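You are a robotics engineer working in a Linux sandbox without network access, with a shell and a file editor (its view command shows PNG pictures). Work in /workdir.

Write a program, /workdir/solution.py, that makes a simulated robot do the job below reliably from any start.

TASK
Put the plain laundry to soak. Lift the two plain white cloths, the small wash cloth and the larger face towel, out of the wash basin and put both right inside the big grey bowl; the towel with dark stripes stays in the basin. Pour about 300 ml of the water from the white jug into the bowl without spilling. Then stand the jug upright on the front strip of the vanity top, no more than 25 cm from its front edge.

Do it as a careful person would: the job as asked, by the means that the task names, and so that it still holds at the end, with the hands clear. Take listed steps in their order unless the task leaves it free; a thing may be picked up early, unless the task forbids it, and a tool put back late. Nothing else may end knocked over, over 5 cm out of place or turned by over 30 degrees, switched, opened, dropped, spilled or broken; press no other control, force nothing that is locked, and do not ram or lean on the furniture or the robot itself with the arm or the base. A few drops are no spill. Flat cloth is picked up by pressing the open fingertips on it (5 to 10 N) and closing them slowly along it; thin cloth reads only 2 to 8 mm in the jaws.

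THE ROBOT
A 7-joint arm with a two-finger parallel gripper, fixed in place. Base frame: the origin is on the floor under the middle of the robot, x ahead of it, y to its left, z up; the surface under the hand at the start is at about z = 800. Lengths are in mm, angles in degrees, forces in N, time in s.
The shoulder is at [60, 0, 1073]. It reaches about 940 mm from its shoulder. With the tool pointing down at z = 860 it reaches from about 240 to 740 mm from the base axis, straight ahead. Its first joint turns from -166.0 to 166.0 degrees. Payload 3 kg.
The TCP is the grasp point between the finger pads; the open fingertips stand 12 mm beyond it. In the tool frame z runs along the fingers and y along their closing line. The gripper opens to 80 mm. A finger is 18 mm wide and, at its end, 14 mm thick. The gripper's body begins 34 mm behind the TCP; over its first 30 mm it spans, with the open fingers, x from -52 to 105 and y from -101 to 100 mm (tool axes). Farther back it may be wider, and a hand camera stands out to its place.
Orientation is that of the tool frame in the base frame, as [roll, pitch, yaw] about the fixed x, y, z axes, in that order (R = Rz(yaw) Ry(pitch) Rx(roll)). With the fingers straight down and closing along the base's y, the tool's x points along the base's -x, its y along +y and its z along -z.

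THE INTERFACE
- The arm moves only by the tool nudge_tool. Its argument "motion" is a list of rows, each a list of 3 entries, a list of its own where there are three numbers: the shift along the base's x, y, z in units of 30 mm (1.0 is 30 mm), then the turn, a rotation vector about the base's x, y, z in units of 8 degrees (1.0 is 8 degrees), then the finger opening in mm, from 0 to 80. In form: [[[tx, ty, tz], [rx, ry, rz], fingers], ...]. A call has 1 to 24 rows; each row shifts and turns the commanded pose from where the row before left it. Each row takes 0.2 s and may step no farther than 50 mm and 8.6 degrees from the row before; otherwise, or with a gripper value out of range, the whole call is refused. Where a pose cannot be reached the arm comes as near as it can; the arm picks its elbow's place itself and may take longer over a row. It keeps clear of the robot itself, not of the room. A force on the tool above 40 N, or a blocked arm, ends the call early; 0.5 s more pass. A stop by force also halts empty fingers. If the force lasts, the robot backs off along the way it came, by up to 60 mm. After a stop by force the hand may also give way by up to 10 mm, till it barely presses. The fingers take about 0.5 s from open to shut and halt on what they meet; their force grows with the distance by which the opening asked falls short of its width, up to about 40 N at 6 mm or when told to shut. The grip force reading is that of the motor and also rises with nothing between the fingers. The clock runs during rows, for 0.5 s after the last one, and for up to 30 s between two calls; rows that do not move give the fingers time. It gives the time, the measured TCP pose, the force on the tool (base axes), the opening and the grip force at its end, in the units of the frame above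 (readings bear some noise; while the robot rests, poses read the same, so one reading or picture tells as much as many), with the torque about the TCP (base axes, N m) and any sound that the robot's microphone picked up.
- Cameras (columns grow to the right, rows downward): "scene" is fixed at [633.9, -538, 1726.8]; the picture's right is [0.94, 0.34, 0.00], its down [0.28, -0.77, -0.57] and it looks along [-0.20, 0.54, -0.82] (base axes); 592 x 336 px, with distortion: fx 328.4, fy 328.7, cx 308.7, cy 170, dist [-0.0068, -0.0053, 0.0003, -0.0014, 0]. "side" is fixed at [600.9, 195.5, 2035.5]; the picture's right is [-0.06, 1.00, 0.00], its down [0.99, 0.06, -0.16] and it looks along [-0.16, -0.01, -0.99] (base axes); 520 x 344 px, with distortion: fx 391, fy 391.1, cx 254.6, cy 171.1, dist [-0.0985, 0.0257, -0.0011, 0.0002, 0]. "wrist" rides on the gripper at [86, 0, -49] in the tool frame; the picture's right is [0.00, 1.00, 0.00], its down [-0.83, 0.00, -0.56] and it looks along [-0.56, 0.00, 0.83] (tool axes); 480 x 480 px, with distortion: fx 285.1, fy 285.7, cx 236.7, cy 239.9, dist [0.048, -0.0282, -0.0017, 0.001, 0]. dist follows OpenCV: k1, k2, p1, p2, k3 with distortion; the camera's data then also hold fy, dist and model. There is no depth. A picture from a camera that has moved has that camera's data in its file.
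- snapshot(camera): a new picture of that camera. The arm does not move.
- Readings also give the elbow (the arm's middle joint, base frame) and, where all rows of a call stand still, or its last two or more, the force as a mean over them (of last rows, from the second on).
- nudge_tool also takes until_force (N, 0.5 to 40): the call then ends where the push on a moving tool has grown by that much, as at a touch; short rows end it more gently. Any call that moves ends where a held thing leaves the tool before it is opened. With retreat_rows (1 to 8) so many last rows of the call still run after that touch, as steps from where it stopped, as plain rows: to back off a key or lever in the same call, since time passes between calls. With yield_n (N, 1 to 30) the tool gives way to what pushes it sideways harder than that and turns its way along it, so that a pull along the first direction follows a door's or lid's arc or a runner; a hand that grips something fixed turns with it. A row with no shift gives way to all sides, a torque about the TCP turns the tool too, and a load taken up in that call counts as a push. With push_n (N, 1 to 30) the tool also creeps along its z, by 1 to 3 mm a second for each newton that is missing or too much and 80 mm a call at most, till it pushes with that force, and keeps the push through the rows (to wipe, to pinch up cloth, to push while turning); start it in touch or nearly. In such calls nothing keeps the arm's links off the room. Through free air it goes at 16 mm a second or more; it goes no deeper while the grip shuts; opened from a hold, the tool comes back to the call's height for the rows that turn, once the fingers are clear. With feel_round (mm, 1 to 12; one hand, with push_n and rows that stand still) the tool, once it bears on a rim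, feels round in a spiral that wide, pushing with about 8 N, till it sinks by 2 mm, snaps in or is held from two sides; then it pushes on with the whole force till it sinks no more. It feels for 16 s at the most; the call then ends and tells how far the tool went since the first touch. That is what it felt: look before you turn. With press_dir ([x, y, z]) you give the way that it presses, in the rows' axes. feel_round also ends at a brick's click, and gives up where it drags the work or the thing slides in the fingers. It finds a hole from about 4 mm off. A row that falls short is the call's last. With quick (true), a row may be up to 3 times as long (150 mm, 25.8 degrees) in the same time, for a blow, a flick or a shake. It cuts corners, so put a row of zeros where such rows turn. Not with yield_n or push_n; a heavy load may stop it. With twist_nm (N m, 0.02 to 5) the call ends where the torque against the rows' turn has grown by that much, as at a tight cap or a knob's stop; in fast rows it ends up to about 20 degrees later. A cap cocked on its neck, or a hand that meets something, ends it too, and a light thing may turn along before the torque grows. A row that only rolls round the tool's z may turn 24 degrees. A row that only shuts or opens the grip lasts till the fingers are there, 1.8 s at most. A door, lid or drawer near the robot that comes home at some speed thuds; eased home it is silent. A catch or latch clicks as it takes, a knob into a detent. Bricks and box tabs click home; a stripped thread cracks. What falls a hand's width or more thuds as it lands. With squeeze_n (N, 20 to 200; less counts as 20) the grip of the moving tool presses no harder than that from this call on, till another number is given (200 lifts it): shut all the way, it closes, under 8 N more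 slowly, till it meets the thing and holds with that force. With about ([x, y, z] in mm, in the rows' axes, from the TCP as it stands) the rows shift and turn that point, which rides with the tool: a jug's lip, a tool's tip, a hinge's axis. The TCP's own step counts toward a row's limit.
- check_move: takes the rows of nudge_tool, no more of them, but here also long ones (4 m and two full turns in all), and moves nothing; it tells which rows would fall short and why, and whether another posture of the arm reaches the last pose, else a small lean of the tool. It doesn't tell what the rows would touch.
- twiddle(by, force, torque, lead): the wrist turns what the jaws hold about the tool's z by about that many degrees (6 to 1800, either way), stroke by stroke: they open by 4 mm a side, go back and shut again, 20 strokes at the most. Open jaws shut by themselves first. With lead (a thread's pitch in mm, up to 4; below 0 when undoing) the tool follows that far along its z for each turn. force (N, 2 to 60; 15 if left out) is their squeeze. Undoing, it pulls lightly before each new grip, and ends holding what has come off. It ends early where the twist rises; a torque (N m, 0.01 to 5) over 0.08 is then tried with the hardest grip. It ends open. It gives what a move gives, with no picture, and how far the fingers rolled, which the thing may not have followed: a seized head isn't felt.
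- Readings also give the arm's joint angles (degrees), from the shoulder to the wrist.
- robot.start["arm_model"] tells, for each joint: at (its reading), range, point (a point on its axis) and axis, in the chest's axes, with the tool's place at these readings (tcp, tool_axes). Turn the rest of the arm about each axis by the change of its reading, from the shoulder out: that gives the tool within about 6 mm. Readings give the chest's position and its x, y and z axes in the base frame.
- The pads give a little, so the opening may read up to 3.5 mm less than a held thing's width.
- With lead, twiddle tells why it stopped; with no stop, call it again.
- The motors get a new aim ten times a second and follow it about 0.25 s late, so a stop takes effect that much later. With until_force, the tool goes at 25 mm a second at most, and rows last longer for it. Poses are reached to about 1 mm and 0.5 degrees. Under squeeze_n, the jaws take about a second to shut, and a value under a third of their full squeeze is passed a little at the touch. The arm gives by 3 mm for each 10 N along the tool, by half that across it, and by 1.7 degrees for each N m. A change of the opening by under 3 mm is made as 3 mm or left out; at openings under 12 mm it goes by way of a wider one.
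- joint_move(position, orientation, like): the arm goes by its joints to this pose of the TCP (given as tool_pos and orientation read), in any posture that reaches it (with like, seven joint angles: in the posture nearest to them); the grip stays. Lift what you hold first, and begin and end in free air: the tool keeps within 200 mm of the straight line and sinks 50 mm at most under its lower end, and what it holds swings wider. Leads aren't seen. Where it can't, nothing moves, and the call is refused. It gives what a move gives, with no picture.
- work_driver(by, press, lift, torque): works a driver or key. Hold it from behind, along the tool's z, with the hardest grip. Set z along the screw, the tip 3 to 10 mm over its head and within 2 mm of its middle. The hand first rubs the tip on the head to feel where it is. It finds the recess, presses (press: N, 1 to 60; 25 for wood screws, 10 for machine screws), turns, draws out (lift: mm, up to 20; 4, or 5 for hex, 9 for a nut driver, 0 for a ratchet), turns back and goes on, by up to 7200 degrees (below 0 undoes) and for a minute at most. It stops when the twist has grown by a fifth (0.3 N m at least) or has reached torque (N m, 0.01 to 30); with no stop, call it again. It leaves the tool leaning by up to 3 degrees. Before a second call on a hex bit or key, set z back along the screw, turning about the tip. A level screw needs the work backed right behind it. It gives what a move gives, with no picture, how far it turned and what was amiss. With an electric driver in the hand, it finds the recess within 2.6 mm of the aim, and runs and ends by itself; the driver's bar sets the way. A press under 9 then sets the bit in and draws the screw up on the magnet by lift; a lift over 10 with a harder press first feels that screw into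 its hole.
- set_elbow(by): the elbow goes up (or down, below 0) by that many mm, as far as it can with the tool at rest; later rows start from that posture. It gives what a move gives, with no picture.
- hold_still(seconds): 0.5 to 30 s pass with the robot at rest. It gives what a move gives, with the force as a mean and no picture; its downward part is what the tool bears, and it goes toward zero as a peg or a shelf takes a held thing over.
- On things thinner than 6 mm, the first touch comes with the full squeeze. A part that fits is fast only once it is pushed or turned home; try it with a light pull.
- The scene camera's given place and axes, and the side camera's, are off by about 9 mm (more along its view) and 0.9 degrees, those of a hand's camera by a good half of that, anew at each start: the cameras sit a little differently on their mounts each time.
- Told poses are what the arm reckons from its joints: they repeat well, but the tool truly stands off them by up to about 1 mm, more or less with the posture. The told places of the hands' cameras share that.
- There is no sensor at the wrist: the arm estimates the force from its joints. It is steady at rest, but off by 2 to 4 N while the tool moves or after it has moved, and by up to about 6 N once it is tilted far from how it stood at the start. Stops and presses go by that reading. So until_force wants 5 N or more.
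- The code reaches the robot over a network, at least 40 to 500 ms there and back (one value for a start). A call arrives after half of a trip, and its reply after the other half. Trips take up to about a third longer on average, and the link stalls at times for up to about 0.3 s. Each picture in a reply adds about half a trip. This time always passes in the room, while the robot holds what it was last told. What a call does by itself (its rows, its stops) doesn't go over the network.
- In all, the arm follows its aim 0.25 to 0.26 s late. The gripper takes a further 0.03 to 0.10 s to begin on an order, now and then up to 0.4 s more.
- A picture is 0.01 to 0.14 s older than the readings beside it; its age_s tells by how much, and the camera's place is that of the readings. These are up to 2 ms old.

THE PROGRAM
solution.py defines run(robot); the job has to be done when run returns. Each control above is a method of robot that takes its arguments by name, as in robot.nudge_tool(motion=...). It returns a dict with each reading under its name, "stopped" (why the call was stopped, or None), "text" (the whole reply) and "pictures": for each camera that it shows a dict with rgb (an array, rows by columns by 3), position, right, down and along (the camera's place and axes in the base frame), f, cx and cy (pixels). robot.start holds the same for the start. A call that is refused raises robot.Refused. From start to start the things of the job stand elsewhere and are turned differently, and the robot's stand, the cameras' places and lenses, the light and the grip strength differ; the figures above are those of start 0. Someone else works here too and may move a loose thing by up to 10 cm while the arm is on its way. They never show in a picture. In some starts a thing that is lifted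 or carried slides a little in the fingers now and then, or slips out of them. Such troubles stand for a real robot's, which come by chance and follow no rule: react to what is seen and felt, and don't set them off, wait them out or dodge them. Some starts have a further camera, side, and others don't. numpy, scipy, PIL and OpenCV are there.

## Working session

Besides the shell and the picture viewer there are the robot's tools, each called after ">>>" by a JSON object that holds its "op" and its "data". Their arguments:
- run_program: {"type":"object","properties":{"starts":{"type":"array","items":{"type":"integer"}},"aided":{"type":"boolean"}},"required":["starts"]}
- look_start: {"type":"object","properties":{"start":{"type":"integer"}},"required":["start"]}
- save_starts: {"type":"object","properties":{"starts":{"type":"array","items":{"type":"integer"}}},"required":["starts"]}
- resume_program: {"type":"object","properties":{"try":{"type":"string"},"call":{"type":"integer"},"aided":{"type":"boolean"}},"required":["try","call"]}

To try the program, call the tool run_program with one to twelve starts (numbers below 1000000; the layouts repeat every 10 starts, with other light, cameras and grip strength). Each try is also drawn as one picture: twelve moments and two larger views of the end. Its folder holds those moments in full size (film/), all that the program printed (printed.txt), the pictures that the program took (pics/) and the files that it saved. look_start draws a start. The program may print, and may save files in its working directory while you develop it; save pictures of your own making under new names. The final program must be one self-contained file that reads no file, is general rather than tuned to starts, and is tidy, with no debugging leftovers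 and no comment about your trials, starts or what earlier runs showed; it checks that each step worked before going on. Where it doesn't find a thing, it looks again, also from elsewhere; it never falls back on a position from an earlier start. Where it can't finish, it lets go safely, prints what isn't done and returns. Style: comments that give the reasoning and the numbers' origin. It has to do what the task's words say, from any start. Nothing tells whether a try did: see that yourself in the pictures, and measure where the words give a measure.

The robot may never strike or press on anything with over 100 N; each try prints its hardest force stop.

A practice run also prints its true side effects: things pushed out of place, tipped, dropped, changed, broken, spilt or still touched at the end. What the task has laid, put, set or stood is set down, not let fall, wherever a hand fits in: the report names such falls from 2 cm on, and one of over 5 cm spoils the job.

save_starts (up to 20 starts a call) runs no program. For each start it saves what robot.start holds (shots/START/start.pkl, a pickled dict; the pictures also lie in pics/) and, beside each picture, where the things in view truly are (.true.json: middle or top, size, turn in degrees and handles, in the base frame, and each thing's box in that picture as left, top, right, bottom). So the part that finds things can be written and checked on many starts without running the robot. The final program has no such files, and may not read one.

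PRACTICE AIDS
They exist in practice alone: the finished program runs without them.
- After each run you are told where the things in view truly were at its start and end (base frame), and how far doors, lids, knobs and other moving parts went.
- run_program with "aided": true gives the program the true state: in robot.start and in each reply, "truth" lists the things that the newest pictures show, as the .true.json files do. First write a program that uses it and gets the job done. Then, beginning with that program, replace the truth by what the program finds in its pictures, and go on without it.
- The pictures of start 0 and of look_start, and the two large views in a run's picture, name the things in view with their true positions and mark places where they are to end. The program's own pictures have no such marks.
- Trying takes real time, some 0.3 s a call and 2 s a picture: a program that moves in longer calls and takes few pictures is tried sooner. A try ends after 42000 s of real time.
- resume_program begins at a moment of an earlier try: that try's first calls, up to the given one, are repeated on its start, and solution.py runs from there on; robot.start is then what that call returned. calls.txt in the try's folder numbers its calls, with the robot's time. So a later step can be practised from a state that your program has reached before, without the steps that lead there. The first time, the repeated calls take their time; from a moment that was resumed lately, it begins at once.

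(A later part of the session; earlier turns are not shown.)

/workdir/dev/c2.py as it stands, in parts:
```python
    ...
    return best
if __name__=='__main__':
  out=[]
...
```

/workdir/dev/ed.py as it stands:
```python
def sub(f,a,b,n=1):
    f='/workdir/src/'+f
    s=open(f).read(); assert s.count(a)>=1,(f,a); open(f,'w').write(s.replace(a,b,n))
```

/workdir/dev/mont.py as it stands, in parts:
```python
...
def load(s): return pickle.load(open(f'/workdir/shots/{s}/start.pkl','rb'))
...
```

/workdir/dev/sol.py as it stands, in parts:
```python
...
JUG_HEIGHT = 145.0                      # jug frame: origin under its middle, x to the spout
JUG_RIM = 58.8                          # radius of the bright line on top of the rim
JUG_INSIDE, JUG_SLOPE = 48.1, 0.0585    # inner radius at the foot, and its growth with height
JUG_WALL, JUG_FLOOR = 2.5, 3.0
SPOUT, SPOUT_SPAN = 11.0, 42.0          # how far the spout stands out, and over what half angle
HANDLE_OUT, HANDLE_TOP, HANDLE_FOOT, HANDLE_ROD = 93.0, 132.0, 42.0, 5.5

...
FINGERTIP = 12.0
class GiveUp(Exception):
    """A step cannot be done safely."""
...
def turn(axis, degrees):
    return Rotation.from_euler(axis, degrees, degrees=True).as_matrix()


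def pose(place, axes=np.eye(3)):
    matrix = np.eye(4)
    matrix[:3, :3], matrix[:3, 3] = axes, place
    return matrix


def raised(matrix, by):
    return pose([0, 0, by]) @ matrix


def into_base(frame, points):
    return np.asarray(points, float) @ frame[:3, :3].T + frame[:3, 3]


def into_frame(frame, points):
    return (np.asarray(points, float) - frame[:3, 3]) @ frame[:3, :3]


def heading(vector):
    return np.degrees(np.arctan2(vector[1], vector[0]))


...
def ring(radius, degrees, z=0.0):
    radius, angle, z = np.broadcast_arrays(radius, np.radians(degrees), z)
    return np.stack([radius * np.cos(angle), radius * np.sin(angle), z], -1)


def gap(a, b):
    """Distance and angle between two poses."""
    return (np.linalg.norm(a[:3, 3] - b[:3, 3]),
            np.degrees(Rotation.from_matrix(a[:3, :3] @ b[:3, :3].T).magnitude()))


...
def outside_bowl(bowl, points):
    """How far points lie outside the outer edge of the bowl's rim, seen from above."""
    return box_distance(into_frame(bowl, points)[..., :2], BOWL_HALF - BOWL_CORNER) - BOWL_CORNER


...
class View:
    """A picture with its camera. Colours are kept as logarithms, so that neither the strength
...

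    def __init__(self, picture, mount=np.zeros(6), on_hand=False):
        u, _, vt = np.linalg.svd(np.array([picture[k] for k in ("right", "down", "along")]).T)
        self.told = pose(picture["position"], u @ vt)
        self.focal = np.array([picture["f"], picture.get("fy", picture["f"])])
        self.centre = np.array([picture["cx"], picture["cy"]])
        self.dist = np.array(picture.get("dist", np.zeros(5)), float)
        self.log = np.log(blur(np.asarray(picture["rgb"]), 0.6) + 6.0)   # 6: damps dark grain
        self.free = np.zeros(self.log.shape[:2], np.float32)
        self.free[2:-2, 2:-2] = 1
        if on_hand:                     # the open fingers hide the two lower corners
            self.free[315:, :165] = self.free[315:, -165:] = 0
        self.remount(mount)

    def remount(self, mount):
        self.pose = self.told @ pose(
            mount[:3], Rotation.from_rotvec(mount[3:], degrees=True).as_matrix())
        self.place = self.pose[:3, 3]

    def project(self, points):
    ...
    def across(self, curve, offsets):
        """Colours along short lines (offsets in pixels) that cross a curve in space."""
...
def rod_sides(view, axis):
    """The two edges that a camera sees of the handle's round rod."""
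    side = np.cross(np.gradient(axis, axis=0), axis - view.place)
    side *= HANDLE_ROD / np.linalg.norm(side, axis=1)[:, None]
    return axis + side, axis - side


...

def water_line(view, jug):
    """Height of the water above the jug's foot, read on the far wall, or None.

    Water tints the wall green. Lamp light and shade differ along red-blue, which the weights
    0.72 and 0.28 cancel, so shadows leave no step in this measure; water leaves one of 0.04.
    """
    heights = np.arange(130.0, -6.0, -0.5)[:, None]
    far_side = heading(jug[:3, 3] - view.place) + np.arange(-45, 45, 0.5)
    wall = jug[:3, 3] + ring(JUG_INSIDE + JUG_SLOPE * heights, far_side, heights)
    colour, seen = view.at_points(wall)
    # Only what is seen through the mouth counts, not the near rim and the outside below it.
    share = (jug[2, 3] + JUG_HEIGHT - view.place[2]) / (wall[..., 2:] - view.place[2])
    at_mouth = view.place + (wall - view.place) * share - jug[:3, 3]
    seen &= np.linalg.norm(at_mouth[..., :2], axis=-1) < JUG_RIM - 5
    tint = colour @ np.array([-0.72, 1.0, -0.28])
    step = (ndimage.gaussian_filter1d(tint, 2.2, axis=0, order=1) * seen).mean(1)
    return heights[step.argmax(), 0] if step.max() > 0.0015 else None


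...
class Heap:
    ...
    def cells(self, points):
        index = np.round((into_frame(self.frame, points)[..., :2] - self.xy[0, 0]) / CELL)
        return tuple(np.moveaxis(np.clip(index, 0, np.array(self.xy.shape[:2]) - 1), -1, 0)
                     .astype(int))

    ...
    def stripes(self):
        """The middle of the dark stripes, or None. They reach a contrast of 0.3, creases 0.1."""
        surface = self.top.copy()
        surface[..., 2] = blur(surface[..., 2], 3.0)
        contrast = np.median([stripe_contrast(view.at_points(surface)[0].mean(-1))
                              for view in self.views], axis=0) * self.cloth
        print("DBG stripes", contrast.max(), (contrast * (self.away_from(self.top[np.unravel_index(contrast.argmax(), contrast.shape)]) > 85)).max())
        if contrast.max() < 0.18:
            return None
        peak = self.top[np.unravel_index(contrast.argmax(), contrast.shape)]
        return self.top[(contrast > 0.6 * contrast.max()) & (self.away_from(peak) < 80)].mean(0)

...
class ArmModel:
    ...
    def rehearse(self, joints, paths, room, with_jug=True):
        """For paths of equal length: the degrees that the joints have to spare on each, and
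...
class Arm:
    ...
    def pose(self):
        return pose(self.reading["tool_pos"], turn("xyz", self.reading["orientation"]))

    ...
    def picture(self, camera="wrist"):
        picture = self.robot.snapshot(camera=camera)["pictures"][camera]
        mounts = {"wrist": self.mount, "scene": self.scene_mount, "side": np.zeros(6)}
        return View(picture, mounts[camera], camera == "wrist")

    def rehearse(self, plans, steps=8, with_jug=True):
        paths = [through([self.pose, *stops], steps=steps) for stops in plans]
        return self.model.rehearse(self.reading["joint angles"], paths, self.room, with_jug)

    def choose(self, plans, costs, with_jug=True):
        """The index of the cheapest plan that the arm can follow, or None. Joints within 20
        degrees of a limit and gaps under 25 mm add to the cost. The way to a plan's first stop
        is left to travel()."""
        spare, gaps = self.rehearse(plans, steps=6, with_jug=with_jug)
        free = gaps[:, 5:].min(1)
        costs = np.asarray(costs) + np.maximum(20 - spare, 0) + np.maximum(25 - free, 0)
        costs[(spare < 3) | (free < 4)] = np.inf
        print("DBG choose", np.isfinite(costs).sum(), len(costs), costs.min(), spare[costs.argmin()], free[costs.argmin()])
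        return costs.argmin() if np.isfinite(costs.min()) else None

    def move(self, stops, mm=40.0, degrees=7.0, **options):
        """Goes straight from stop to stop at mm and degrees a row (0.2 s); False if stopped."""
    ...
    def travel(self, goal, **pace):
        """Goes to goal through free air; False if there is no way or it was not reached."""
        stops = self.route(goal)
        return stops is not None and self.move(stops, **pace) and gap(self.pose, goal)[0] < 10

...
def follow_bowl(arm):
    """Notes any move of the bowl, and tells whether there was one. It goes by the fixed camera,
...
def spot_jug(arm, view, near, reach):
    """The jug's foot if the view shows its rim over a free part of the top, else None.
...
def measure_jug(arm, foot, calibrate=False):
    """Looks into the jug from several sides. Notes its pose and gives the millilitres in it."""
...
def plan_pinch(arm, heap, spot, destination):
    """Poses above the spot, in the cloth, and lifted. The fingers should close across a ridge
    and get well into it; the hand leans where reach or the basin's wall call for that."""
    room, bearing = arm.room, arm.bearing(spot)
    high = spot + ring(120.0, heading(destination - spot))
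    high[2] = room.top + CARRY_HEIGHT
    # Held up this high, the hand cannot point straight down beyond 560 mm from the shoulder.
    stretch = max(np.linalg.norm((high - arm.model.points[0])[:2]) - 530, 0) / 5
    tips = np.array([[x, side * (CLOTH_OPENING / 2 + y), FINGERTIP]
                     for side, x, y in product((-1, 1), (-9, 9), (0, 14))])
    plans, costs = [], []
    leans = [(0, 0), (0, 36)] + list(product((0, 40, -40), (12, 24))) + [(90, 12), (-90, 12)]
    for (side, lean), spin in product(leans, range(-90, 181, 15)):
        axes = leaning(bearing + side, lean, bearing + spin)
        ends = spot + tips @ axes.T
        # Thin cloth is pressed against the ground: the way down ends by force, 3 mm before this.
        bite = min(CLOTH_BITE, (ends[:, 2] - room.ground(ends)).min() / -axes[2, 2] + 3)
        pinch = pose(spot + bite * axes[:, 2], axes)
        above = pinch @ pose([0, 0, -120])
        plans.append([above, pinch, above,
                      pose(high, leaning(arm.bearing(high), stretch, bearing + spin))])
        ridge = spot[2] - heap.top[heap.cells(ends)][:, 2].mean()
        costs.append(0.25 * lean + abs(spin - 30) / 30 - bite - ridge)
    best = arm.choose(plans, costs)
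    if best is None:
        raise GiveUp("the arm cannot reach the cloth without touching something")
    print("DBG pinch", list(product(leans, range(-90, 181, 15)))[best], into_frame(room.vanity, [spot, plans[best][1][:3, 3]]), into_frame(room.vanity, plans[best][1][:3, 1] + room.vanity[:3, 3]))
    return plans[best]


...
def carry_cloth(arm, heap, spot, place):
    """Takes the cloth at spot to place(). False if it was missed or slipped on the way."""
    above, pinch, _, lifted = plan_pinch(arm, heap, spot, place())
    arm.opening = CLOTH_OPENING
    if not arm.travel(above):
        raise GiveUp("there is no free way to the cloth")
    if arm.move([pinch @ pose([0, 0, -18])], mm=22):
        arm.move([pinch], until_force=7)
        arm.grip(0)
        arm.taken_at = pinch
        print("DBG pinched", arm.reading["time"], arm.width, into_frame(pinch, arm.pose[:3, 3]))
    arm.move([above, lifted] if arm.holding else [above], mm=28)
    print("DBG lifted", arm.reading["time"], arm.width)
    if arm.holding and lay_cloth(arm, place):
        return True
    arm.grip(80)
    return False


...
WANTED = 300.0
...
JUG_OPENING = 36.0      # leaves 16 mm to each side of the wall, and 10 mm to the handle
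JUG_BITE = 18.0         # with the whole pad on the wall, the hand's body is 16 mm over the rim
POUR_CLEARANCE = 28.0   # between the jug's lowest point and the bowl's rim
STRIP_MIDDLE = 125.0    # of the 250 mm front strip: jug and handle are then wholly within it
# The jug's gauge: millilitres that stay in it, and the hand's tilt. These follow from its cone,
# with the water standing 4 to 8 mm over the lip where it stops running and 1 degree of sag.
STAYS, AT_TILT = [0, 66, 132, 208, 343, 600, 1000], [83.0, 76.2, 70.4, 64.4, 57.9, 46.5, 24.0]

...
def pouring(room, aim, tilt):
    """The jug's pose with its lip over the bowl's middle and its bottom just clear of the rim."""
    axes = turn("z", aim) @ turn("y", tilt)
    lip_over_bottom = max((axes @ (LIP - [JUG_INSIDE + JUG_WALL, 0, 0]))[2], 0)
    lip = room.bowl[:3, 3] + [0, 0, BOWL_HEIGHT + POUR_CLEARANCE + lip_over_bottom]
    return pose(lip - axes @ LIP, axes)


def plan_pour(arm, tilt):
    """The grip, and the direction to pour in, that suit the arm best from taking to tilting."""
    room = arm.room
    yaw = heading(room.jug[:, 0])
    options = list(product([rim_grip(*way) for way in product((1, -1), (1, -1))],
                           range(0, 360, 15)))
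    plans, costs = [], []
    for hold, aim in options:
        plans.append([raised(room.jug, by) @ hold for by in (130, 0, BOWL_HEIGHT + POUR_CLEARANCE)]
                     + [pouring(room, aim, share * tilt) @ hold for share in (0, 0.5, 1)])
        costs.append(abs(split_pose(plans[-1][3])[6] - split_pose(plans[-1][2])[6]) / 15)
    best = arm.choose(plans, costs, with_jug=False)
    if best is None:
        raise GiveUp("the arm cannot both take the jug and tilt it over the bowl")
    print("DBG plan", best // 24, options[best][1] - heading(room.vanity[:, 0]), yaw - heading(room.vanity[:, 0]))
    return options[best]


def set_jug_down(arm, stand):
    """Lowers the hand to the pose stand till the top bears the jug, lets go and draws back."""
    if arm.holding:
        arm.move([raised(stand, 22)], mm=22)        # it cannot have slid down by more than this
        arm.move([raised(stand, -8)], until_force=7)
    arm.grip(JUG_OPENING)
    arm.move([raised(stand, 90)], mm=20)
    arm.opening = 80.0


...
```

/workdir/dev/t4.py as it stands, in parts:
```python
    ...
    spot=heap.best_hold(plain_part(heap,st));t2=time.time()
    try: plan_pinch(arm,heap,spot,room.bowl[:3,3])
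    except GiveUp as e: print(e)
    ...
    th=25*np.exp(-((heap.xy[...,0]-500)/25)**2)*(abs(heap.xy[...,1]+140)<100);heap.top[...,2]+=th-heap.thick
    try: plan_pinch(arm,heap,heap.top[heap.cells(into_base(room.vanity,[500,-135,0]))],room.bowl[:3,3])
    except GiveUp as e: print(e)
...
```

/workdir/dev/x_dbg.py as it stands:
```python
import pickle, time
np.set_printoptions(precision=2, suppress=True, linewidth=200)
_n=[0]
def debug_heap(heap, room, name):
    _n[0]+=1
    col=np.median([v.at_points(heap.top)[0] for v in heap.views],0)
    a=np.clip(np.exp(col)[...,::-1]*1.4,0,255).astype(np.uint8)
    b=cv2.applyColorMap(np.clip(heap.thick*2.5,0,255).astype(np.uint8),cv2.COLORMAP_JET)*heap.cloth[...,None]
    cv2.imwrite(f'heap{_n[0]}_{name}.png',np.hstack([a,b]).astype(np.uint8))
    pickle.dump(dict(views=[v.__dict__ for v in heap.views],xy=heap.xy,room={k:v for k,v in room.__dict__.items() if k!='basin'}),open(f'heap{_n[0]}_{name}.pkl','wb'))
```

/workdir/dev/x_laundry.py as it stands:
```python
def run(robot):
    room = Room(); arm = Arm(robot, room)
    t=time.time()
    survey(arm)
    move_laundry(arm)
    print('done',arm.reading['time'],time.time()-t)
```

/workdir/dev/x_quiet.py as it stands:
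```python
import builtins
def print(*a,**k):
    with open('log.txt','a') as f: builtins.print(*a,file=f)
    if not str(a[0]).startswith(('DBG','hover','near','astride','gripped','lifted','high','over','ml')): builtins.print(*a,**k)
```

```bash
cd /workdir && for d in runs/007_start*; do echo -n "${d#runs/007_start}: "; grep -h "^gripped\|^lifted\|^high\|^over" $d/log.txt | awk '{printf "%s ",$3}'; tail -2 $d/log.txt | head -1 | sed 's/np.float64//g' | cut -c1-100; done; cat > dev/h1.py <<'E'
import sys; sys.path.insert(0,'/workdir/dev')
from sol import *
rows=[]
for s in sys.argv[1:]:
    L=pickle.load(open(f'/workdir/runs/007_start{s}/jug.pkl','rb'))
    rows.append(np.hstack([cv2.resize(np.asarray(e['pic']['rgb'])[...,::-1],(250,250),interpolation=cv2.INTER_AREA) for e in L[1:]]))
cv2.imwrite('/workdir/view/m.png',(255*(np.vstack(rows)/255.)**0.75).astype(np.uint8))
E
python dev/h1.py 17 19 27
```

```text
10: 4.8 4.8 4.8 4.8 ml 403.1476080737495 ((1.5594015671967834), (0.9999999999999967)) [123.93 -10.04  -0.07]
11: 4.7 4.7 4.7 4.7 ml 380.4801194764695 ((1.2087533164689017), (0.0)) [125.33 -90.44   0.38]
12: 4.8 4.5 4.5 4.5 ml 392.82655240979057 ((2.151086644945632), (1.00000000000001)) [124.68 -19.     0.67]
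13: 4.6 4.6 4.6 4.6 ml 378.42649469363954 ((1.3861370555139665), (0.0)) [124.89 -57.68   0.41]
14: 4.8 4.8 4.8 4.8 ml 405.21535358950575 ((1.4328487105147978), (1.0000000000000155)) [ 126.28 -103.75    0.27]
15: 4.7 4.6 4.6 4.6 ml 382.5349191391608 ((1.4263943242483104), (1.000000000000014)) [ 126.37 -125.99    0.39]
16: DBG follow 0.75346947 [ 0. -7.  0.] -2.0
17: 4.8 4.8 4.1 4.1 ml 409.3543816918108 ((3.463013940814593), (7.999999999999992)) [122.53 -74.33   0.24]
18: 4.7 4.7 4.7 4.7 ml 403.1476080737495 ((1.786298576455809), (1.0000000000000135)) [125.71 -24.37   0.43]
19: 4.6 4.6 4.6 4.0 ml 378.42649469363954 ((2.2943935762497354), (4.999999999999986)) [123.74 -85.62   0.29]
27: 4.7 4.6 4.7 4.6 ml 409.3543816918108 ((2.207580287394008), (0.0)) [124.35 -72.82   0.6 ]
4: 4.6 4.6 4.6 4.6 ml 382.5349191391608 ((0.8510176381198579), (1.0000000000000155)) [ 125.57 -102.37    0.6 ]
```

View /workdir/view/m.png

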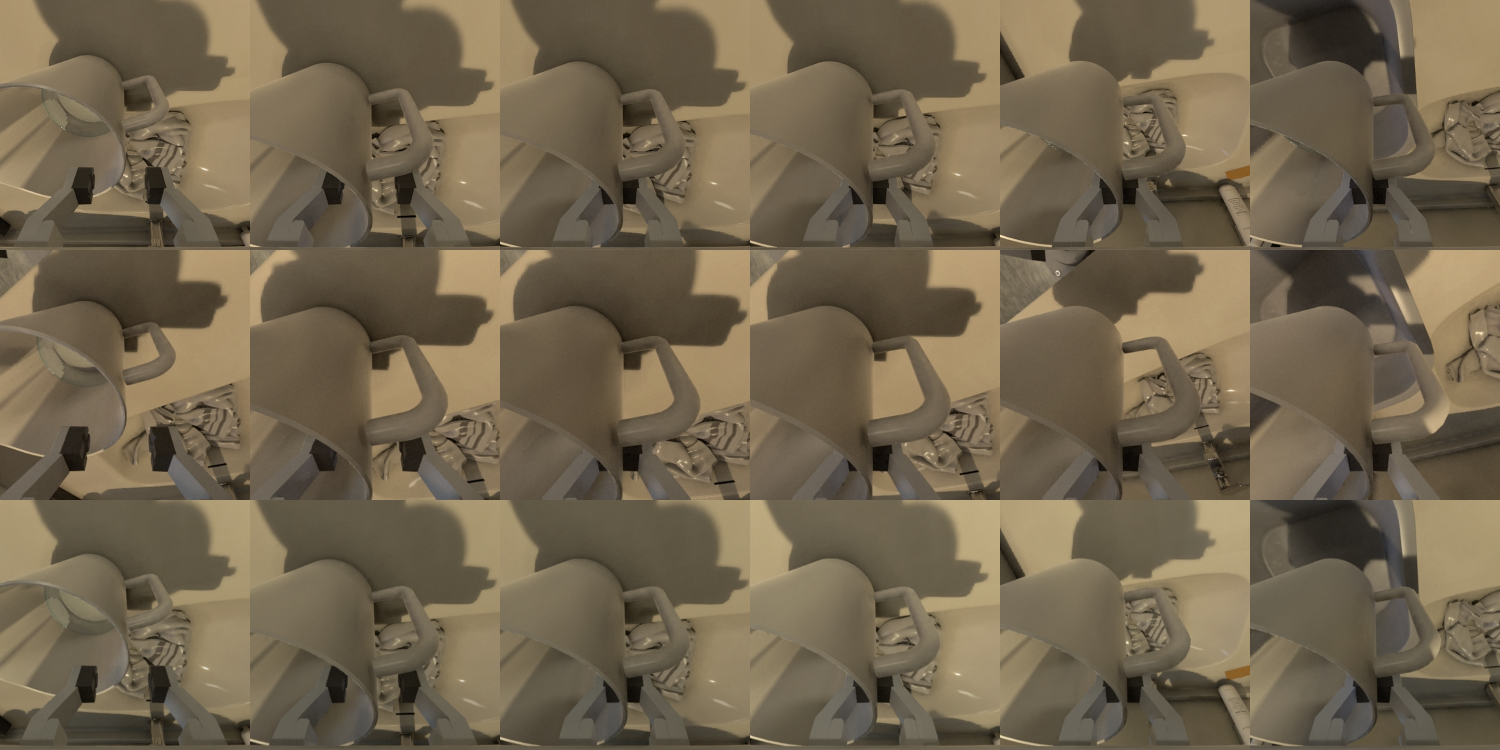

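```bash
cd /workdir && cat > dev/h2.py <<'E'
import sys,glob; sys.path.insert(0,'/workdir/dev')
from sol import *
P=dict(r0=50.6,rt=59.5,zt=145.,ho=93.,hf=88.,ht=132.,hb=42.,rod=5.5)
def jug_edges(view,jug,P=P):
    eye=into_frame(jug,view.place);sl=(P['rt']-P['r0'])/145
    half=np.degrees(np.arccos(min((P['r0']+sl*eye[2])/np.linalg.norm(eye[:2]),1)))
    z=np.linspace(8,120,15);near=heading(eye)
    curves=[ring(P['r0']+sl*z,near+s*half,z) for s in(-1,1)]+[ring(P['r0'],near+np.linspace(-half,half,15),0),ring(P['rt'],near+np.linspace(-half,half,20),P['zt'])]
    curves=[into_base(jug,c) for c in curves]
    for a,b in(((-64,P['ht']),(-82,P['ht'])),((-P['ho'],115),(-P['hf'],55)),((-76,P['hb']),(-58,P['hb']))):
        l=np.linspace(a,b,8);axis=into_base(jug,np.c_[l[:,0],0*l[:,0],l[:,1]])
        side=np.cross(np.gradient(axis,axis=0),axis-view.place);side*=P['rod']/np.linalg.norm(side,axis=1)[:,None]
        curves+=[axis+side,axis-side]
    return curves
def edge_near(view,curve,reach):
    offsets=np.arange(-reach-1,reach+1.01,0.5)
    pixels,normal,colour,seen=view.across(curve,offsets)
    step=np.linalg.norm(colour[:,4:]-colour[:,:-4],axis=-1)
    step=np.tanh(step/0.3)*np.exp(-(offsets[2:-2]/reach)**2)
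    return pixels+normal*offsets[2:-2][step.argmax(1),None],normal,(step.max(1)>0.06)&seen
def moved(tool,jug,v): return tool@pose(v[:3],Rotation.from_rotvec(v[3:],degrees=True).as_matrix())@np.linalg.inv(tool)@jug
def fit(view,tool,jug,v=np.zeros(6)):
    spread=np.array([5,1.5,5,2,5,4.])
    def miss(v): return np.concatenate([((view.project(c)-p)*n).sum(1)[ok] for c,(p,n,ok) in zip(jug_edges(view,moved(tool,jug,v)),lines)])
    for reach in(24,16,10,6,4):
        lines=[edge_near(view,c,reach) for c in jug_edges(view,moved(tool,jug,v))]
        v=least_squares(lambda v:np.r_[miss(v),2*v/spread],v,loss='cauchy',f_scale=reach/3).x
    return v,(abs(miss(v))<1.5).sum()/113,lines
if __name__=='__main__':
  data=[]
  for d in sorted(glob.glob('/workdir/runs/007_start*/jug.pkl')):
    for e in pickle.load(open(d,'rb')):
        if e['tag'] in('astride','lifted','over'): data.append((d[23:25],e['tag'],View(e['pic'],e['mount']),e['tool'],e['jug'] if e['tag']=='astride' else e['tool']@np.linalg.inv(e['hold'])))
  A=[x for x in data if x[1]=='astride'];ks=list(P)
  for reach in(14,8,5,3):
    L=[[edge_near(x[2],c,reach) for c in jug_edges(x[2],x[4])] for x in A]
    r=least_squares(lambda p:np.concatenate([((x[2].project(c)-q)*n).sum(1)[ok] for x,l in zip(A,L) for c,(q,n,ok) in zip(jug_edges(x[2],x[4],dict(zip(ks,p))),l)]),[P[k] for k in ks],loss='soft_l1')
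    P.update(zip(ks,r.x))
  print({k:round(float(v),1) for k,v in P.items()});ims=[]
  for s,tag,view,tool,jug in data:
    t=time.time();v,sh,lines=fit(view,tool,jug);print(s if tag=='astride' else '',v.round(1),'%.2f'%sh,end='\n' if tag=='over' else '')
    if tag=='over':
        im=np.clip(np.exp(view.log)[...,::-1]*1.4,0,255).astype(np.uint8).copy()
        for c in jug_edges(view,moved(tool,jug,v)):
            for p in view.project(c): cv2.circle(im,tuple(np.round(p).astype(int)),1,(0,255,0),-1)
        ims.append(im)
  print(time.time()-t);cv2.imwrite('/workdir/view/m.png',np.hstack(ims[5:8]))
E
python dev/h2.py | sed 's/  */ /g'
```

```text
{'r0': 50.3, 'rt': 59.9, 'zt': 146.7, 'ho': 93.4, 'hf': 90.2, 'ht': 131.4, 'hb': 40.0, 'rod': 5.4}
10 [ 0. -0.6 0.2 -0.5 0.3 0.1] 0.74 [ 0.2 0.1 0.3 -1. 0.5 -0.6] 0.73 [-0. 0.1 -0.4 -1.2 0.3 -0.6] 0.78
11 [ 1. 0.3 -0.8 0.2 -0.1 0.1] 0.84 [ 0.7 0.3 -0.3 0.9 0.3 -0. ] 0.83 [ 0.5 0.1 -0.8 1.1 0.4 -0. ] 0.85
12 [-0.9 -0. 0.3 0. 0.1 -0.1] 0.84 [-1.1 -0.2 0.6 -0.9 -0.1 0.7] 0.85 [-1.2 0.3 0.2 -0.8 0. 1. ] 0.83
13 [-0.1 0.1 -0.1 0.1 -0.1 0. ] 0.85 [ 0.1 -0.4 -0.4 -0.4 -0.2 -0.1] 0.85 [ 1. -0.4 -0.8 -0.5 -0.3 -0.3] 0.85
14 [ 1.2 0.1 0.7 -0.3 -0.7 0.1] 0.81 [ 0. 0.4 0.5 -0.7 -0.1 0.8] 0.73 [ 0.7 0.4 -0.3 -0.9 -0.4 0.5] 0.78
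15 [ 1.1 0.2 -0.8 0.4 0. -0.1] 0.88 [ 1.9 0.1 -0.5 1.2 0. 0.8] 0.87 [1.4 0. 0.1 1.3 0.3 1. ] 0.88
17 [-0.2 0.1 -0. 0.2 -0.4 -0.9] 0.87 [-0.3 0.7 0.6 -0.8 -0.4 0.3] 0.86 [-3.9 0.3 3.5 -1. -0.5 4.8] 0.87
18 [-0.1 0.4 0. 0.3 -0.1 -0.1] 0.88 [-0.1 0.1 -0.2 1. 0.1 -1. ] 0.89 [ 0. 0. 0.2 1.1 0.3 -0.6] 0.87
19 [-0.6 0.4 -0.1 0.1 -0.1 0.5] 0.84 [-0.7 0.4 -0.3 -0.6 0.1 1.4] 0.83 [-3.4 -0.3 2.5 -0.9 -0.3 4.6] 0.84
27 [ 0.3 0.1 -0.1 0. -0.4 -0.9] 0.87 [-0.3 -0.1 1.2 -0.7 -0.1 0.1] 0.82 [ 0. 0.1 1.3 -1. -0.1 0.5] 0.87
4/ [-0. 0.1 0.6 -0. 0.6 0.1] 0.90 [ 0.2 0.1 0.9 -0.5 0.6 -0. ] 0.85 [ 0.6 0.7 0.1 -0.7 0.5 0.2] 0.85
0.14374184608459473
```

View /workdir/view/m.png

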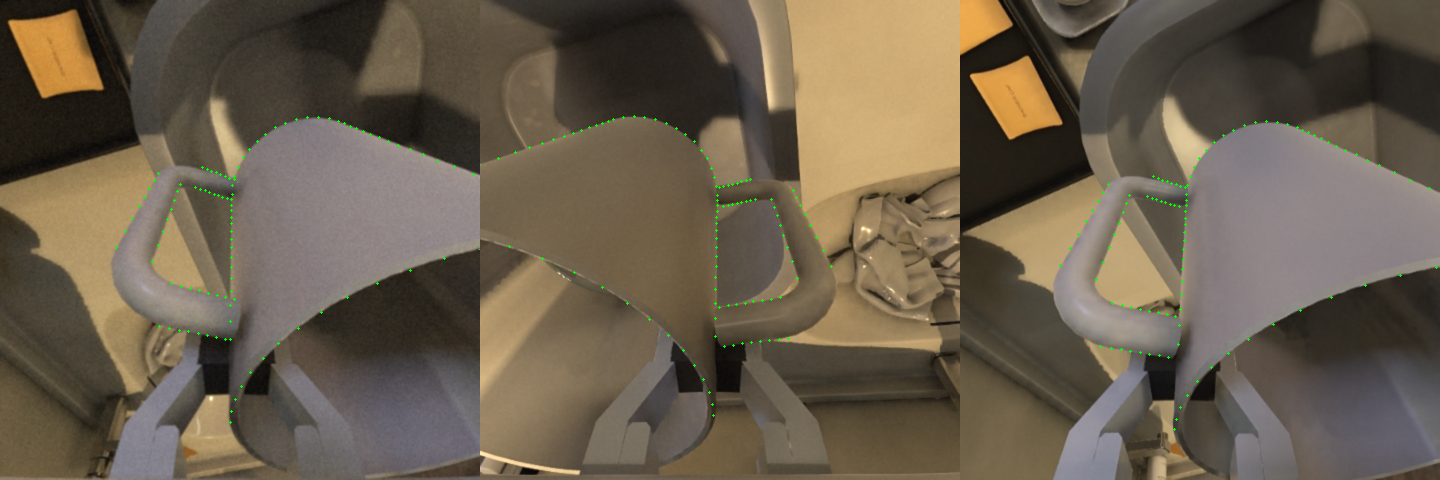

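```bash
cd /workdir && python - <<'E'
import sys; sys.path.insert(0,'dev')
from ed import sub
sub('a_head.py','HANDLE_OUT, HANDLE_TOP, HANDLE_FOOT, HANDLE_ROD = 93.0, 132.0, 42.0, 5.5','HANDLE_OUT, HANDLE_TOP, HANDLE_FOOT, HANDLE_ROD = 93.4, 131.5, 40.0, 5.5')
sub('a_head.py','''def raised(matrix, by):''','''def offset_pose(values):
    """The pose for a shift and a rotation vector, six numbers in all."""
    return pose(values[:3], Rotation.from_rotvec(values[3:], degrees=True).as_matrix())


def raised(matrix, by):''')
sub('b_vision.py','''        self.pose = self.told @ pose(
            mount[:3], Rotation.from_rotvec(mount[3:], degrees=True).as_matrix())
''','''        self.pose = self.told @ offset_pose(mount)
''')
sub('b_vision.py','on_hand=False','behind_open_jaws=False')
sub('b_vision.py','''        if on_hand:                     # the open fingers hide the two lower corners''','''        if behind_open_jaws:            # they hide the two lower corners''')
sub('d_arm.py','camera == "wrist")','camera == "wrist" and self.width > 60)')
sub('b_vision.py','''def water_line(''','''def near_side(view, jug):
    """The edges that the hand camera sees of a jug in the fingers: both flanks of the cone, the
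    near arcs of foot and rim, and the three straight stretches of the handle."""
    eye, foot = into_frame(jug, view.place), JUG_INSIDE + JUG_WALL
    half = np.degrees(np.arccos(min((foot + JUG_SLOPE * eye[2]) / np.linalg.norm(eye[:2]), 1)))
    arc, heights = heading(eye) + np.linspace(-half, half, 18), np.linspace(8, 120, 15)
    curves = [ring(foot + JUG_SLOPE * heights, flank, heights) for flank in arc[[0, -1]]]
    curves += [ring(foot, arc), ring(JUG_RIM + 1.1, arc, JUG_HEIGHT + 1.7)]     # the rim's bead
    curves = [into_base(jug, curve) for curve in curves]
    for ends in ([[64, HANDLE_TOP], [82, HANDLE_TOP]], [[58, HANDLE_FOOT], [76, HANDLE_FOOT]],
                 [[HANDLE_OUT, 115], [HANDLE_OUT - 3, 55]]):
        out, up = np.linspace(*ends, 8).T
        curves += rod_sides(view, into_base(jug, ring(out, 180, up)))
    return curves


def nearest_edge(view, curve, reach):
    """The clearest edge within reach (pixels) of each point of a curve, near ones preferred.
    Gives the pixels, the directions across the curve, and where an edge was found."""
    offsets = np.arange(-reach - 1, reach + 1.01, 0.5)
    pixels, normal, colour, seen = view.across(curve, offsets)
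    offsets = offsets[2:-2]
    step = (np.tanh(np.linalg.norm(colour[:, 4:] - colour[:, :-4], axis=-1) / 0.3)
            * np.exp(-(offsets / reach) ** 2))
    return pixels + normal * offsets[step.argmax(1), None], normal, seen & (step.max(1) > 0.06)


def fit_hold(view, hand, hold):
    """Corrects hold, the hand's pose in the jug frame, by the jug's edges in the hand camera.
    Also gives the share of the edges that lie within 1.5 pixels of the fit."""
    jug_in_hand = np.linalg.inv(hold)
    spread = np.array([5, 1.5, 5, 2, 5, 4])     # it can slide and turn along the pads, not across

    def edges(values):
        return near_side(view, hand @ offset_pose(values) @ jug_in_hand)

    def misses(values):
        return np.concatenate([((view.project(curve) - pixels) * normal).sum(1)[found]
                               for curve, (pixels, normal, found) in zip(edges(values), seen)])

    values = np.zeros(6)
    for reach in (36, 24, 16, 10, 6, 4):
        seen = [nearest_edge(view, curve, reach) for curve in edges(values)]
        values = least_squares(lambda v: np.r_[misses(v), 2 * v / spread], values, loss="cauchy",
                               f_scale=reach / 3).x
    share = (abs(misses(values)) < 1.5).sum() / sum(len(curve) for curve in edges(values))
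    print("DBG hold", values, share)
    return np.linalg.inv(offset_pose(values) @ jug_in_hand), share


def water_line(''')
sub('c_heap.py','''They reach a contrast of 0.3, creases 0.1."""''','''Their contrast is over 0.2, a crease's under 0.1."""''')
sub('c_heap.py','contrast.max() < 0.18','contrast.max() < 0.14')
s=open('src/g_water.py').read()
a=s.index('def set_jug_down')
s=s[:a]+'''def check_hold(arm, hold):
    """The hold as it is now, as the jug may have slid; the old one if the picture is unclear."""
    seen, share = fit_hold(arm.picture(), arm.pose, hold)
    return seen if share > 0.5 else hold


def release_jug(arm):
    arm.grip(JUG_OPENING)
    arm.move([raised(arm.pose, 90)], mm=20)
    arm.opening = 80.0


def set_jug_down(arm, stand):
    """Lowers the hand to the pose stand, till the top bears the jug, and lets go."""
    if arm.holding and arm.move([raised(stand, 15)], mm=20):
        arm.move([raised(stand, -6)], until_force=7)
    release_jug(arm)


def take_jug(arm, hold):
    """Grips the jug and lifts it clear of the top. Gives the hold as the camera then sees it,
    or None, with the jug standing and the hand clear, if it was not there or did not stay in."""
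    room = arm.room
    grip = room.jug @ hold
    if not arm.travel(raised(grip, 130)):
        raise GiveUp("there is no free way to the jug")
    foot = spot_jug(arm, arm.picture(), room.jug[:3, 3], 130)
    if foot is None or np.linalg.norm(foot - room.jug[:3, 3]) > 7:
        return None
    arm.opening = JUG_OPENING
    # From 10 mm over the rim on, a touch can only mean that the jug is not where it was seen.
    if (arm.move([raised(grip, JUG_BITE + FINGERTIP + 10)], mm=25)
            and arm.move([grip], until_force=8)):
        seen, share = fit_hold(arm.picture(), arm.pose, hold)
        if share > 0.4 and gap(seen, hold)[0] < 8:
            arm.grip(0)
            arm.taken_at = grip
            if arm.holding and arm.move([raised(grip, 20)], mm=7) and arm.width < 8:
                return check_hold(arm, seen)
    set_jug_down(arm, grip)
    return None


def stand_jug(arm, hold):
    """Stands the jug in the middle of the front strip, abreast of where it was taken."""
    room = arm.room
    hold = check_hold(arm, hold)
    level = (arm.pose @ np.linalg.inv(hold))[2, 3] - room.top
    was = into_frame(room.vanity, room.jug[:3, 3])[1]
    jugs, costs = [], []
    for shift, spin in product(range(-120, 241, 40), range(-90, 91, 30)):
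        foot = into_base(room.vanity, [STRIP_MIDDLE, was + shift, 0])
        if outside_bowl(room.bowl, foot) > HANDLE_OUT + 40:
            jugs.append(pose(foot, turn("z", spin) @ room.jug[:3, :3]))
            costs.append(abs(shift) / 20 + abs(spin) / 15)
    best = arm.choose([[raised(jug, by) @ hold for by in (level, 0, 90)] for jug in jugs], costs,
                      with_jug=False)
    if best is None:
        raise GiveUp("the arm reaches no free place on the front strip")
    if not arm.move([raised(jugs[best], level) @ hold], **CARRY_PACE) and arm.holding:
        raise GiveUp("the jug's way to the front strip was blocked")
    room.jug = jugs[best]
    set_jug_down(arm, room.jug @ check_hold(arm, hold))


def tilt_over_bowl(arm, grip, hold, aim, tilt):
    """Carries the jug over the bowl, pours, and rights it. Gives the hold, and whether it has
    poured: it does not if the jug has slid so far from the intended grip as to need a new one."""
    room = arm.room
    start = pouring(room, aim, 0) @ hold
    if not arm.move([raised(arm.pose, start[2, 3] - arm.pose[2, 3]), start], **CARRY_PACE):
        return hold, False
    hold = check_hold(arm, hold)
    slid, turned = gap(hold, grip)
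    if slid > 15 or turned > 15:
        return hold, False
    follow_bowl(arm)

    def tilt_through(first, last, per_row):
        return arm.move([pouring(room, aim, angle) @ hold for angle in np.linspace(
            first, last, int(abs(last - first) / per_row) + 2)[1:]], **CARRY_PACE)

    # Briskly till shortly before the water reaches the lip, then at 6 degrees a second, which
    # keeps the stream under 130 ml a second and within the spout. The last degrees are a move of
    # their own: it starts from the measured pose, and so takes out the arm's give.
    first_drop = np.interp(np.interp(-tilt, np.negative(AT_TILT), STAYS) + WANTED, STAYS, AT_TILT)
    poured = (tilt_through(0, first_drop - 9, 4) and tilt_through(first_drop - 9, tilt - 2, 1.2)
              and tilt_through(tilt - 2, tilt, 1.2))
    if poured:
        arm.reading = arm.robot.hold_still(seconds=3.5)     # the stream dies away
        print("DBG tilt", tilt, np.degrees(np.arccos((arm.pose @ np.linalg.inv(hold))[2, 2])), np.degrees(np.arccos((arm.pose @ np.linalg.inv(check_hold(arm, hold)))[2, 2])), arm.reading["time"])
    reached = np.degrees(np.arccos(min((arm.pose @ np.linalg.inv(hold))[2, 2], 1)))
    if arm.holding and not tilt_through(reached, 0, 4.5) and arm.holding:
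        raise GiveUp("the jug could not be righted")
    return hold, poured


def move_jug_aside(arm):
    """Stands the jug on the front strip ahead of time, where the forearm passes well over it."""
    measure_jug(arm, arm.room.jug[:3, 3])
    hold = take_jug(arm, plan_pour(arm, 0)[0])
    if hold is not None:
        stand_jug(arm, hold)
    measure_jug(arm, arm.room.jug[:3, 3])


def pour_water(arm):
    """Pours, stands the jug and reads its level, till the wanted amount is out of it."""
    room = arm.room
    full = measure_jug(arm, room.jug[:3, 3])
    tilt = planned = np.interp(full - WANTED, STAYS, AT_TILT)
    for _ in range(6):
        grip, aim = plan_pour(arm, tilt)
        hold, poured = take_jug(arm, grip), False
        if hold is not None:
            hold, poured = tilt_over_bowl(arm, grip, hold, aim, tilt)
            if arm.holding:
                stand_jug(arm, hold)
            else:
                release_jug(arm)
        # Finding its rim, round and at the right height, also shows that it stands upright.
        left = measure_jug(arm, room.jug[:3, 3])
        print("DBG poured", full, left, full - left, tilt)
        if full - left > WANTED - 30:           # 30 ml are twice the error of the readings
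            return full - left
        if poured:
            tilt += planned - np.interp(left, STAYS, AT_TILT)
    raise GiveUp(f"only {full - left:.0f} ml could be poured")


'''
s=s.replace('JUG_BITE = 18.0         # with the whole pad on the wall, the hand\'s body is 16 mm over the rim','JUG_BITE = 24.0         # as deep as leaves 8 mm between the rim and the hand\'s body')
s=s.replace('''# The jug's gauge: millilitres that stay in it, and the hand's tilt. These follow from its cone,
# with the water standing 4 to 8 mm over the lip where it stops running and 1 degree of sag.
STAYS, AT_TILT = [0, 66, 132, 208, 343, 600, 1000], [83.0, 76.2, 70.4, 64.4, 57.9, 46.5, 24.0]''','''CARRY_PACE = {"mm": 25, "degrees": 5}   # gentle enough for the water to slosh by a few mm only
# The jug's gauge: the millilitres that stay in it at a tilt. They follow from its cone, with the
# water standing 4 to 8 mm over the lip when it stops running.
STAYS, AT_TILT = [0, 66, 132, 208, 343, 600, 1000], [84.0, 77.1, 71.3, 65.3, 58.8, 47.0, 25.0]''')
open('src/g_water.py','w').write(s)

s=open('src/f_laundry.py').read()
s=s.replace('''    best = arm.choose(plans, costs)
    if best is None:
        raise GiveUp("the arm cannot reach the cloth without touching something")
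''','''    best = arm.choose(plans, costs, with_jug=False)
    if best is None:
        raise GiveUp("the arm cannot reach the cloth without touching something")
''').replace('''    above, pinch, _, lifted = plan_pinch(arm, heap, spot, place())
''','''    above, pinch, _, lifted = plan = plan_pinch(arm, heap, spot, place())
    for attempt in range(4):
        beside_jug, otherwise = (arm.rehearse([plan], 6, jug)[1][0, 5:] for jug in (True, False))
        print("DBG jug gap", beside_jug.min(), otherwise.min())
        if (beside_jug >= np.minimum(otherwise, 20)).all():
            break
        if attempt == 3:
            raise GiveUp("the jug stands in the arm's way to the cloth")
        move_jug_aside(arm)
''').replace('- bite - ridge)','- 2 * bite - ridge)')
open('src/f_laundry.py','w').write(s)
E
cat src/*.py dev/x_dbg.py > dev/sol.py; cat >> dev/t4.py <<'E'
E
python - <<'E'
import re
s=open('/workdir/dev/t4.py').read()
s=s.replace("try: plan_pinch(arm,heap,spot,room.bowl[:3,3])","try: pl=plan_pinch(arm,heap,spot,room.bowl[:3,3]);print('JG',arm.rehearse([pl],6)[1][0,5:].min().round())")
s=s.replace("try: plan_pinch(arm,heap,heap.top[heap.cells(into_base(room.vanity,[500,-135,0]))],room.bowl[:3,3])","try: pl=plan_pinch(arm,heap,heap.top[heap.cells(into_base(room.vanity,[500,-135,0]))],room.bowl[:3,3]);print('JG',arm.rehearse([pl],6)[1][0,5:].min().round())")
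open('/workdir/dev/t4.py','w').write(s)
E
python dev/t4.py | grep -v "choose\|plan\|times\|far\|stripes" | paste -sd' ' | sed 's/-- /\n/g; s/DBG pinch//g' | sed -E 's/\.[0-9]*([] ,])/\1/g; s/  */ /g' | cut -c1-330
```

```text
0 [[-197, -378, 272], [178, -6, 0]] [479 42 -74] ((-40, 12), -15) [[ 477 -111 -53] [ 482 -112 -80]] [-0 0 -0] JG 24 ((-40, 12), 30) [[ 501 -135 -83] [ 501 -135 -88]] [-0 0 -0 ] JG 5 
1 [[-230, -231, 264], [115, -132, 0]] [481 37 -75] ((-40, 12), 0) [[ 480 -114 -53] [ 485 -116 -80]] [-0 0 -0] JG 26 ((-40, 12), 75) [[ 501 -135 -83] [ 502 -135 -90]] [-0 0 -0] JG 4 
2 [[-279, -274, 273], [171, -22, 0]] [482 39 -79] ((-40, 12), 15) [[ 486 -114 -56] [ 491 -116 -84 ]] [-0 0 -0] JG 14 ((-40, 12), 90) [[ 501 -135 -83] [ 501 -135 -88]] [-0 -0 -0] JG 6 
3 [[-218, -196, 273], [88, -63, 0]] [482 37 -76] ((-40, 12), 0) [[ 483 -114 -52] [ 487 -117 -80]] [-0 0 -0] JG 27 ((-40, 12), 90) [[ 501 -135 -83] [ 502 -135 -89]] [-0 -0 -0] JG 6 
5 [[-283, -257, 274], [95, -128, 0]] [485 39 -76] ((-40, 12), -15) [[ 480 -114 -53] [ 485 -116 -81]] [ 0 0 -0] JG 25 ((-40, 12), 75) [[ 501 -135 -83] [ 502 -135 -90]] [-0 0 -0] JG 4 
6 [[-253, -178, 278], [182, 31, 0]] [479 41 -77] ((0, 36), 15) [[546 -93 33] [562 -91 10]] [-0 0 -0] JG 6 ((-40, 12), 90) [[ 501 -135 -83] [ 502 -135 -90]] [-0 -0 -0] JG 6 
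7 [[-254, -312, 278], [233, -77, 0]] [481 38 -74] ((-40, 12), 0) [[ 489 -114 -52 ] [ 494 -116 -79]] [-0 0 -0] JG -37 ((-40, 12), 90) [[ 501 -135 -83] [ 501 -135 -87]] [-0 -0 -0] JG -31 
8 [[-193, -289, 271], [55, -25, 0]] [485 36 -76] ((-90, 12), -15) [[ 480 -114 -55] [ 481 -119 -82]] [ 0 0 -0 ] JG 26 ((-40, 12), 90) [[ 501 -135 -83] [ 501 -135 -87]] [-0 -0 -0] JG 5 
9 [[-232, -172, 279], [104, -85, 0]] [484 39 -77 ] ((-90, 12), -15) [[ 468 -111 -55] [ 468 -116 -82]] [ 0 0 -0 ] JG 28 ((-40, 12), 90) [[ 501 -135 -83] [ 502 -135 -90]] [-0 -0 -0] JG 6.0
```

```bash
cd /workdir && python - <<'E'
import sys; sys.path.insert(0,'dev')
from ed import sub
sub('d_arm.py','''        costs = np.asarray(costs) + np.maximum(20 - spare, 0) + np.maximum(25 - free, 0)
''','''        costs = costs + np.maximum(20 - spare, 0) + np.maximum(25 - free, 0) ** 2 / 8
''')
E
cat src/*.py dev/x_dbg.py > dev/sol.py;python dev/t4.py | grep "^--\|JG\|pinch" | sed -E 's/\[\[.*//; s/DBG pinch//' | paste -sd' ' | sed 's/-- /\n/g'
cat src/*.py dev/x_dbg.py dev/x_quiet.py dev/x_laundry.py > solution.py
```

```text
0   ((-40, 12), -15)  JG 24.0  ((-40, 12), 105)  JG 12.0 
1   ((-40, 12), 0)  JG 26.0  ((-40, 24), 75)  JG 17.0 
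2   ((-40, 12), 0)  JG 14.0  ((-40, 12), 120)  JG 15.0 
3   ((-40, 12), 0)  JG 27.0  ((-40, 24), 75)  JG 17.0 
5   ((-40, 12), -15)  JG 25.0  ((-40, 12), 120)  JG 15.0 
6   ((0, 36), 15)  JG 6.0  ((-40, 24), 120)  JG 21.0 
7   ((-40, 12), 0)  JG -37.0  ((-40, 24), 105)  JG -56.0 
8   ((-90, 12), -15)  JG 26.0  ((-40, 24), 105)  JG 17.0 
9   ((-90, 12), -15)  JG 28.0  ((-40, 24), 120)  JG 21.0
```

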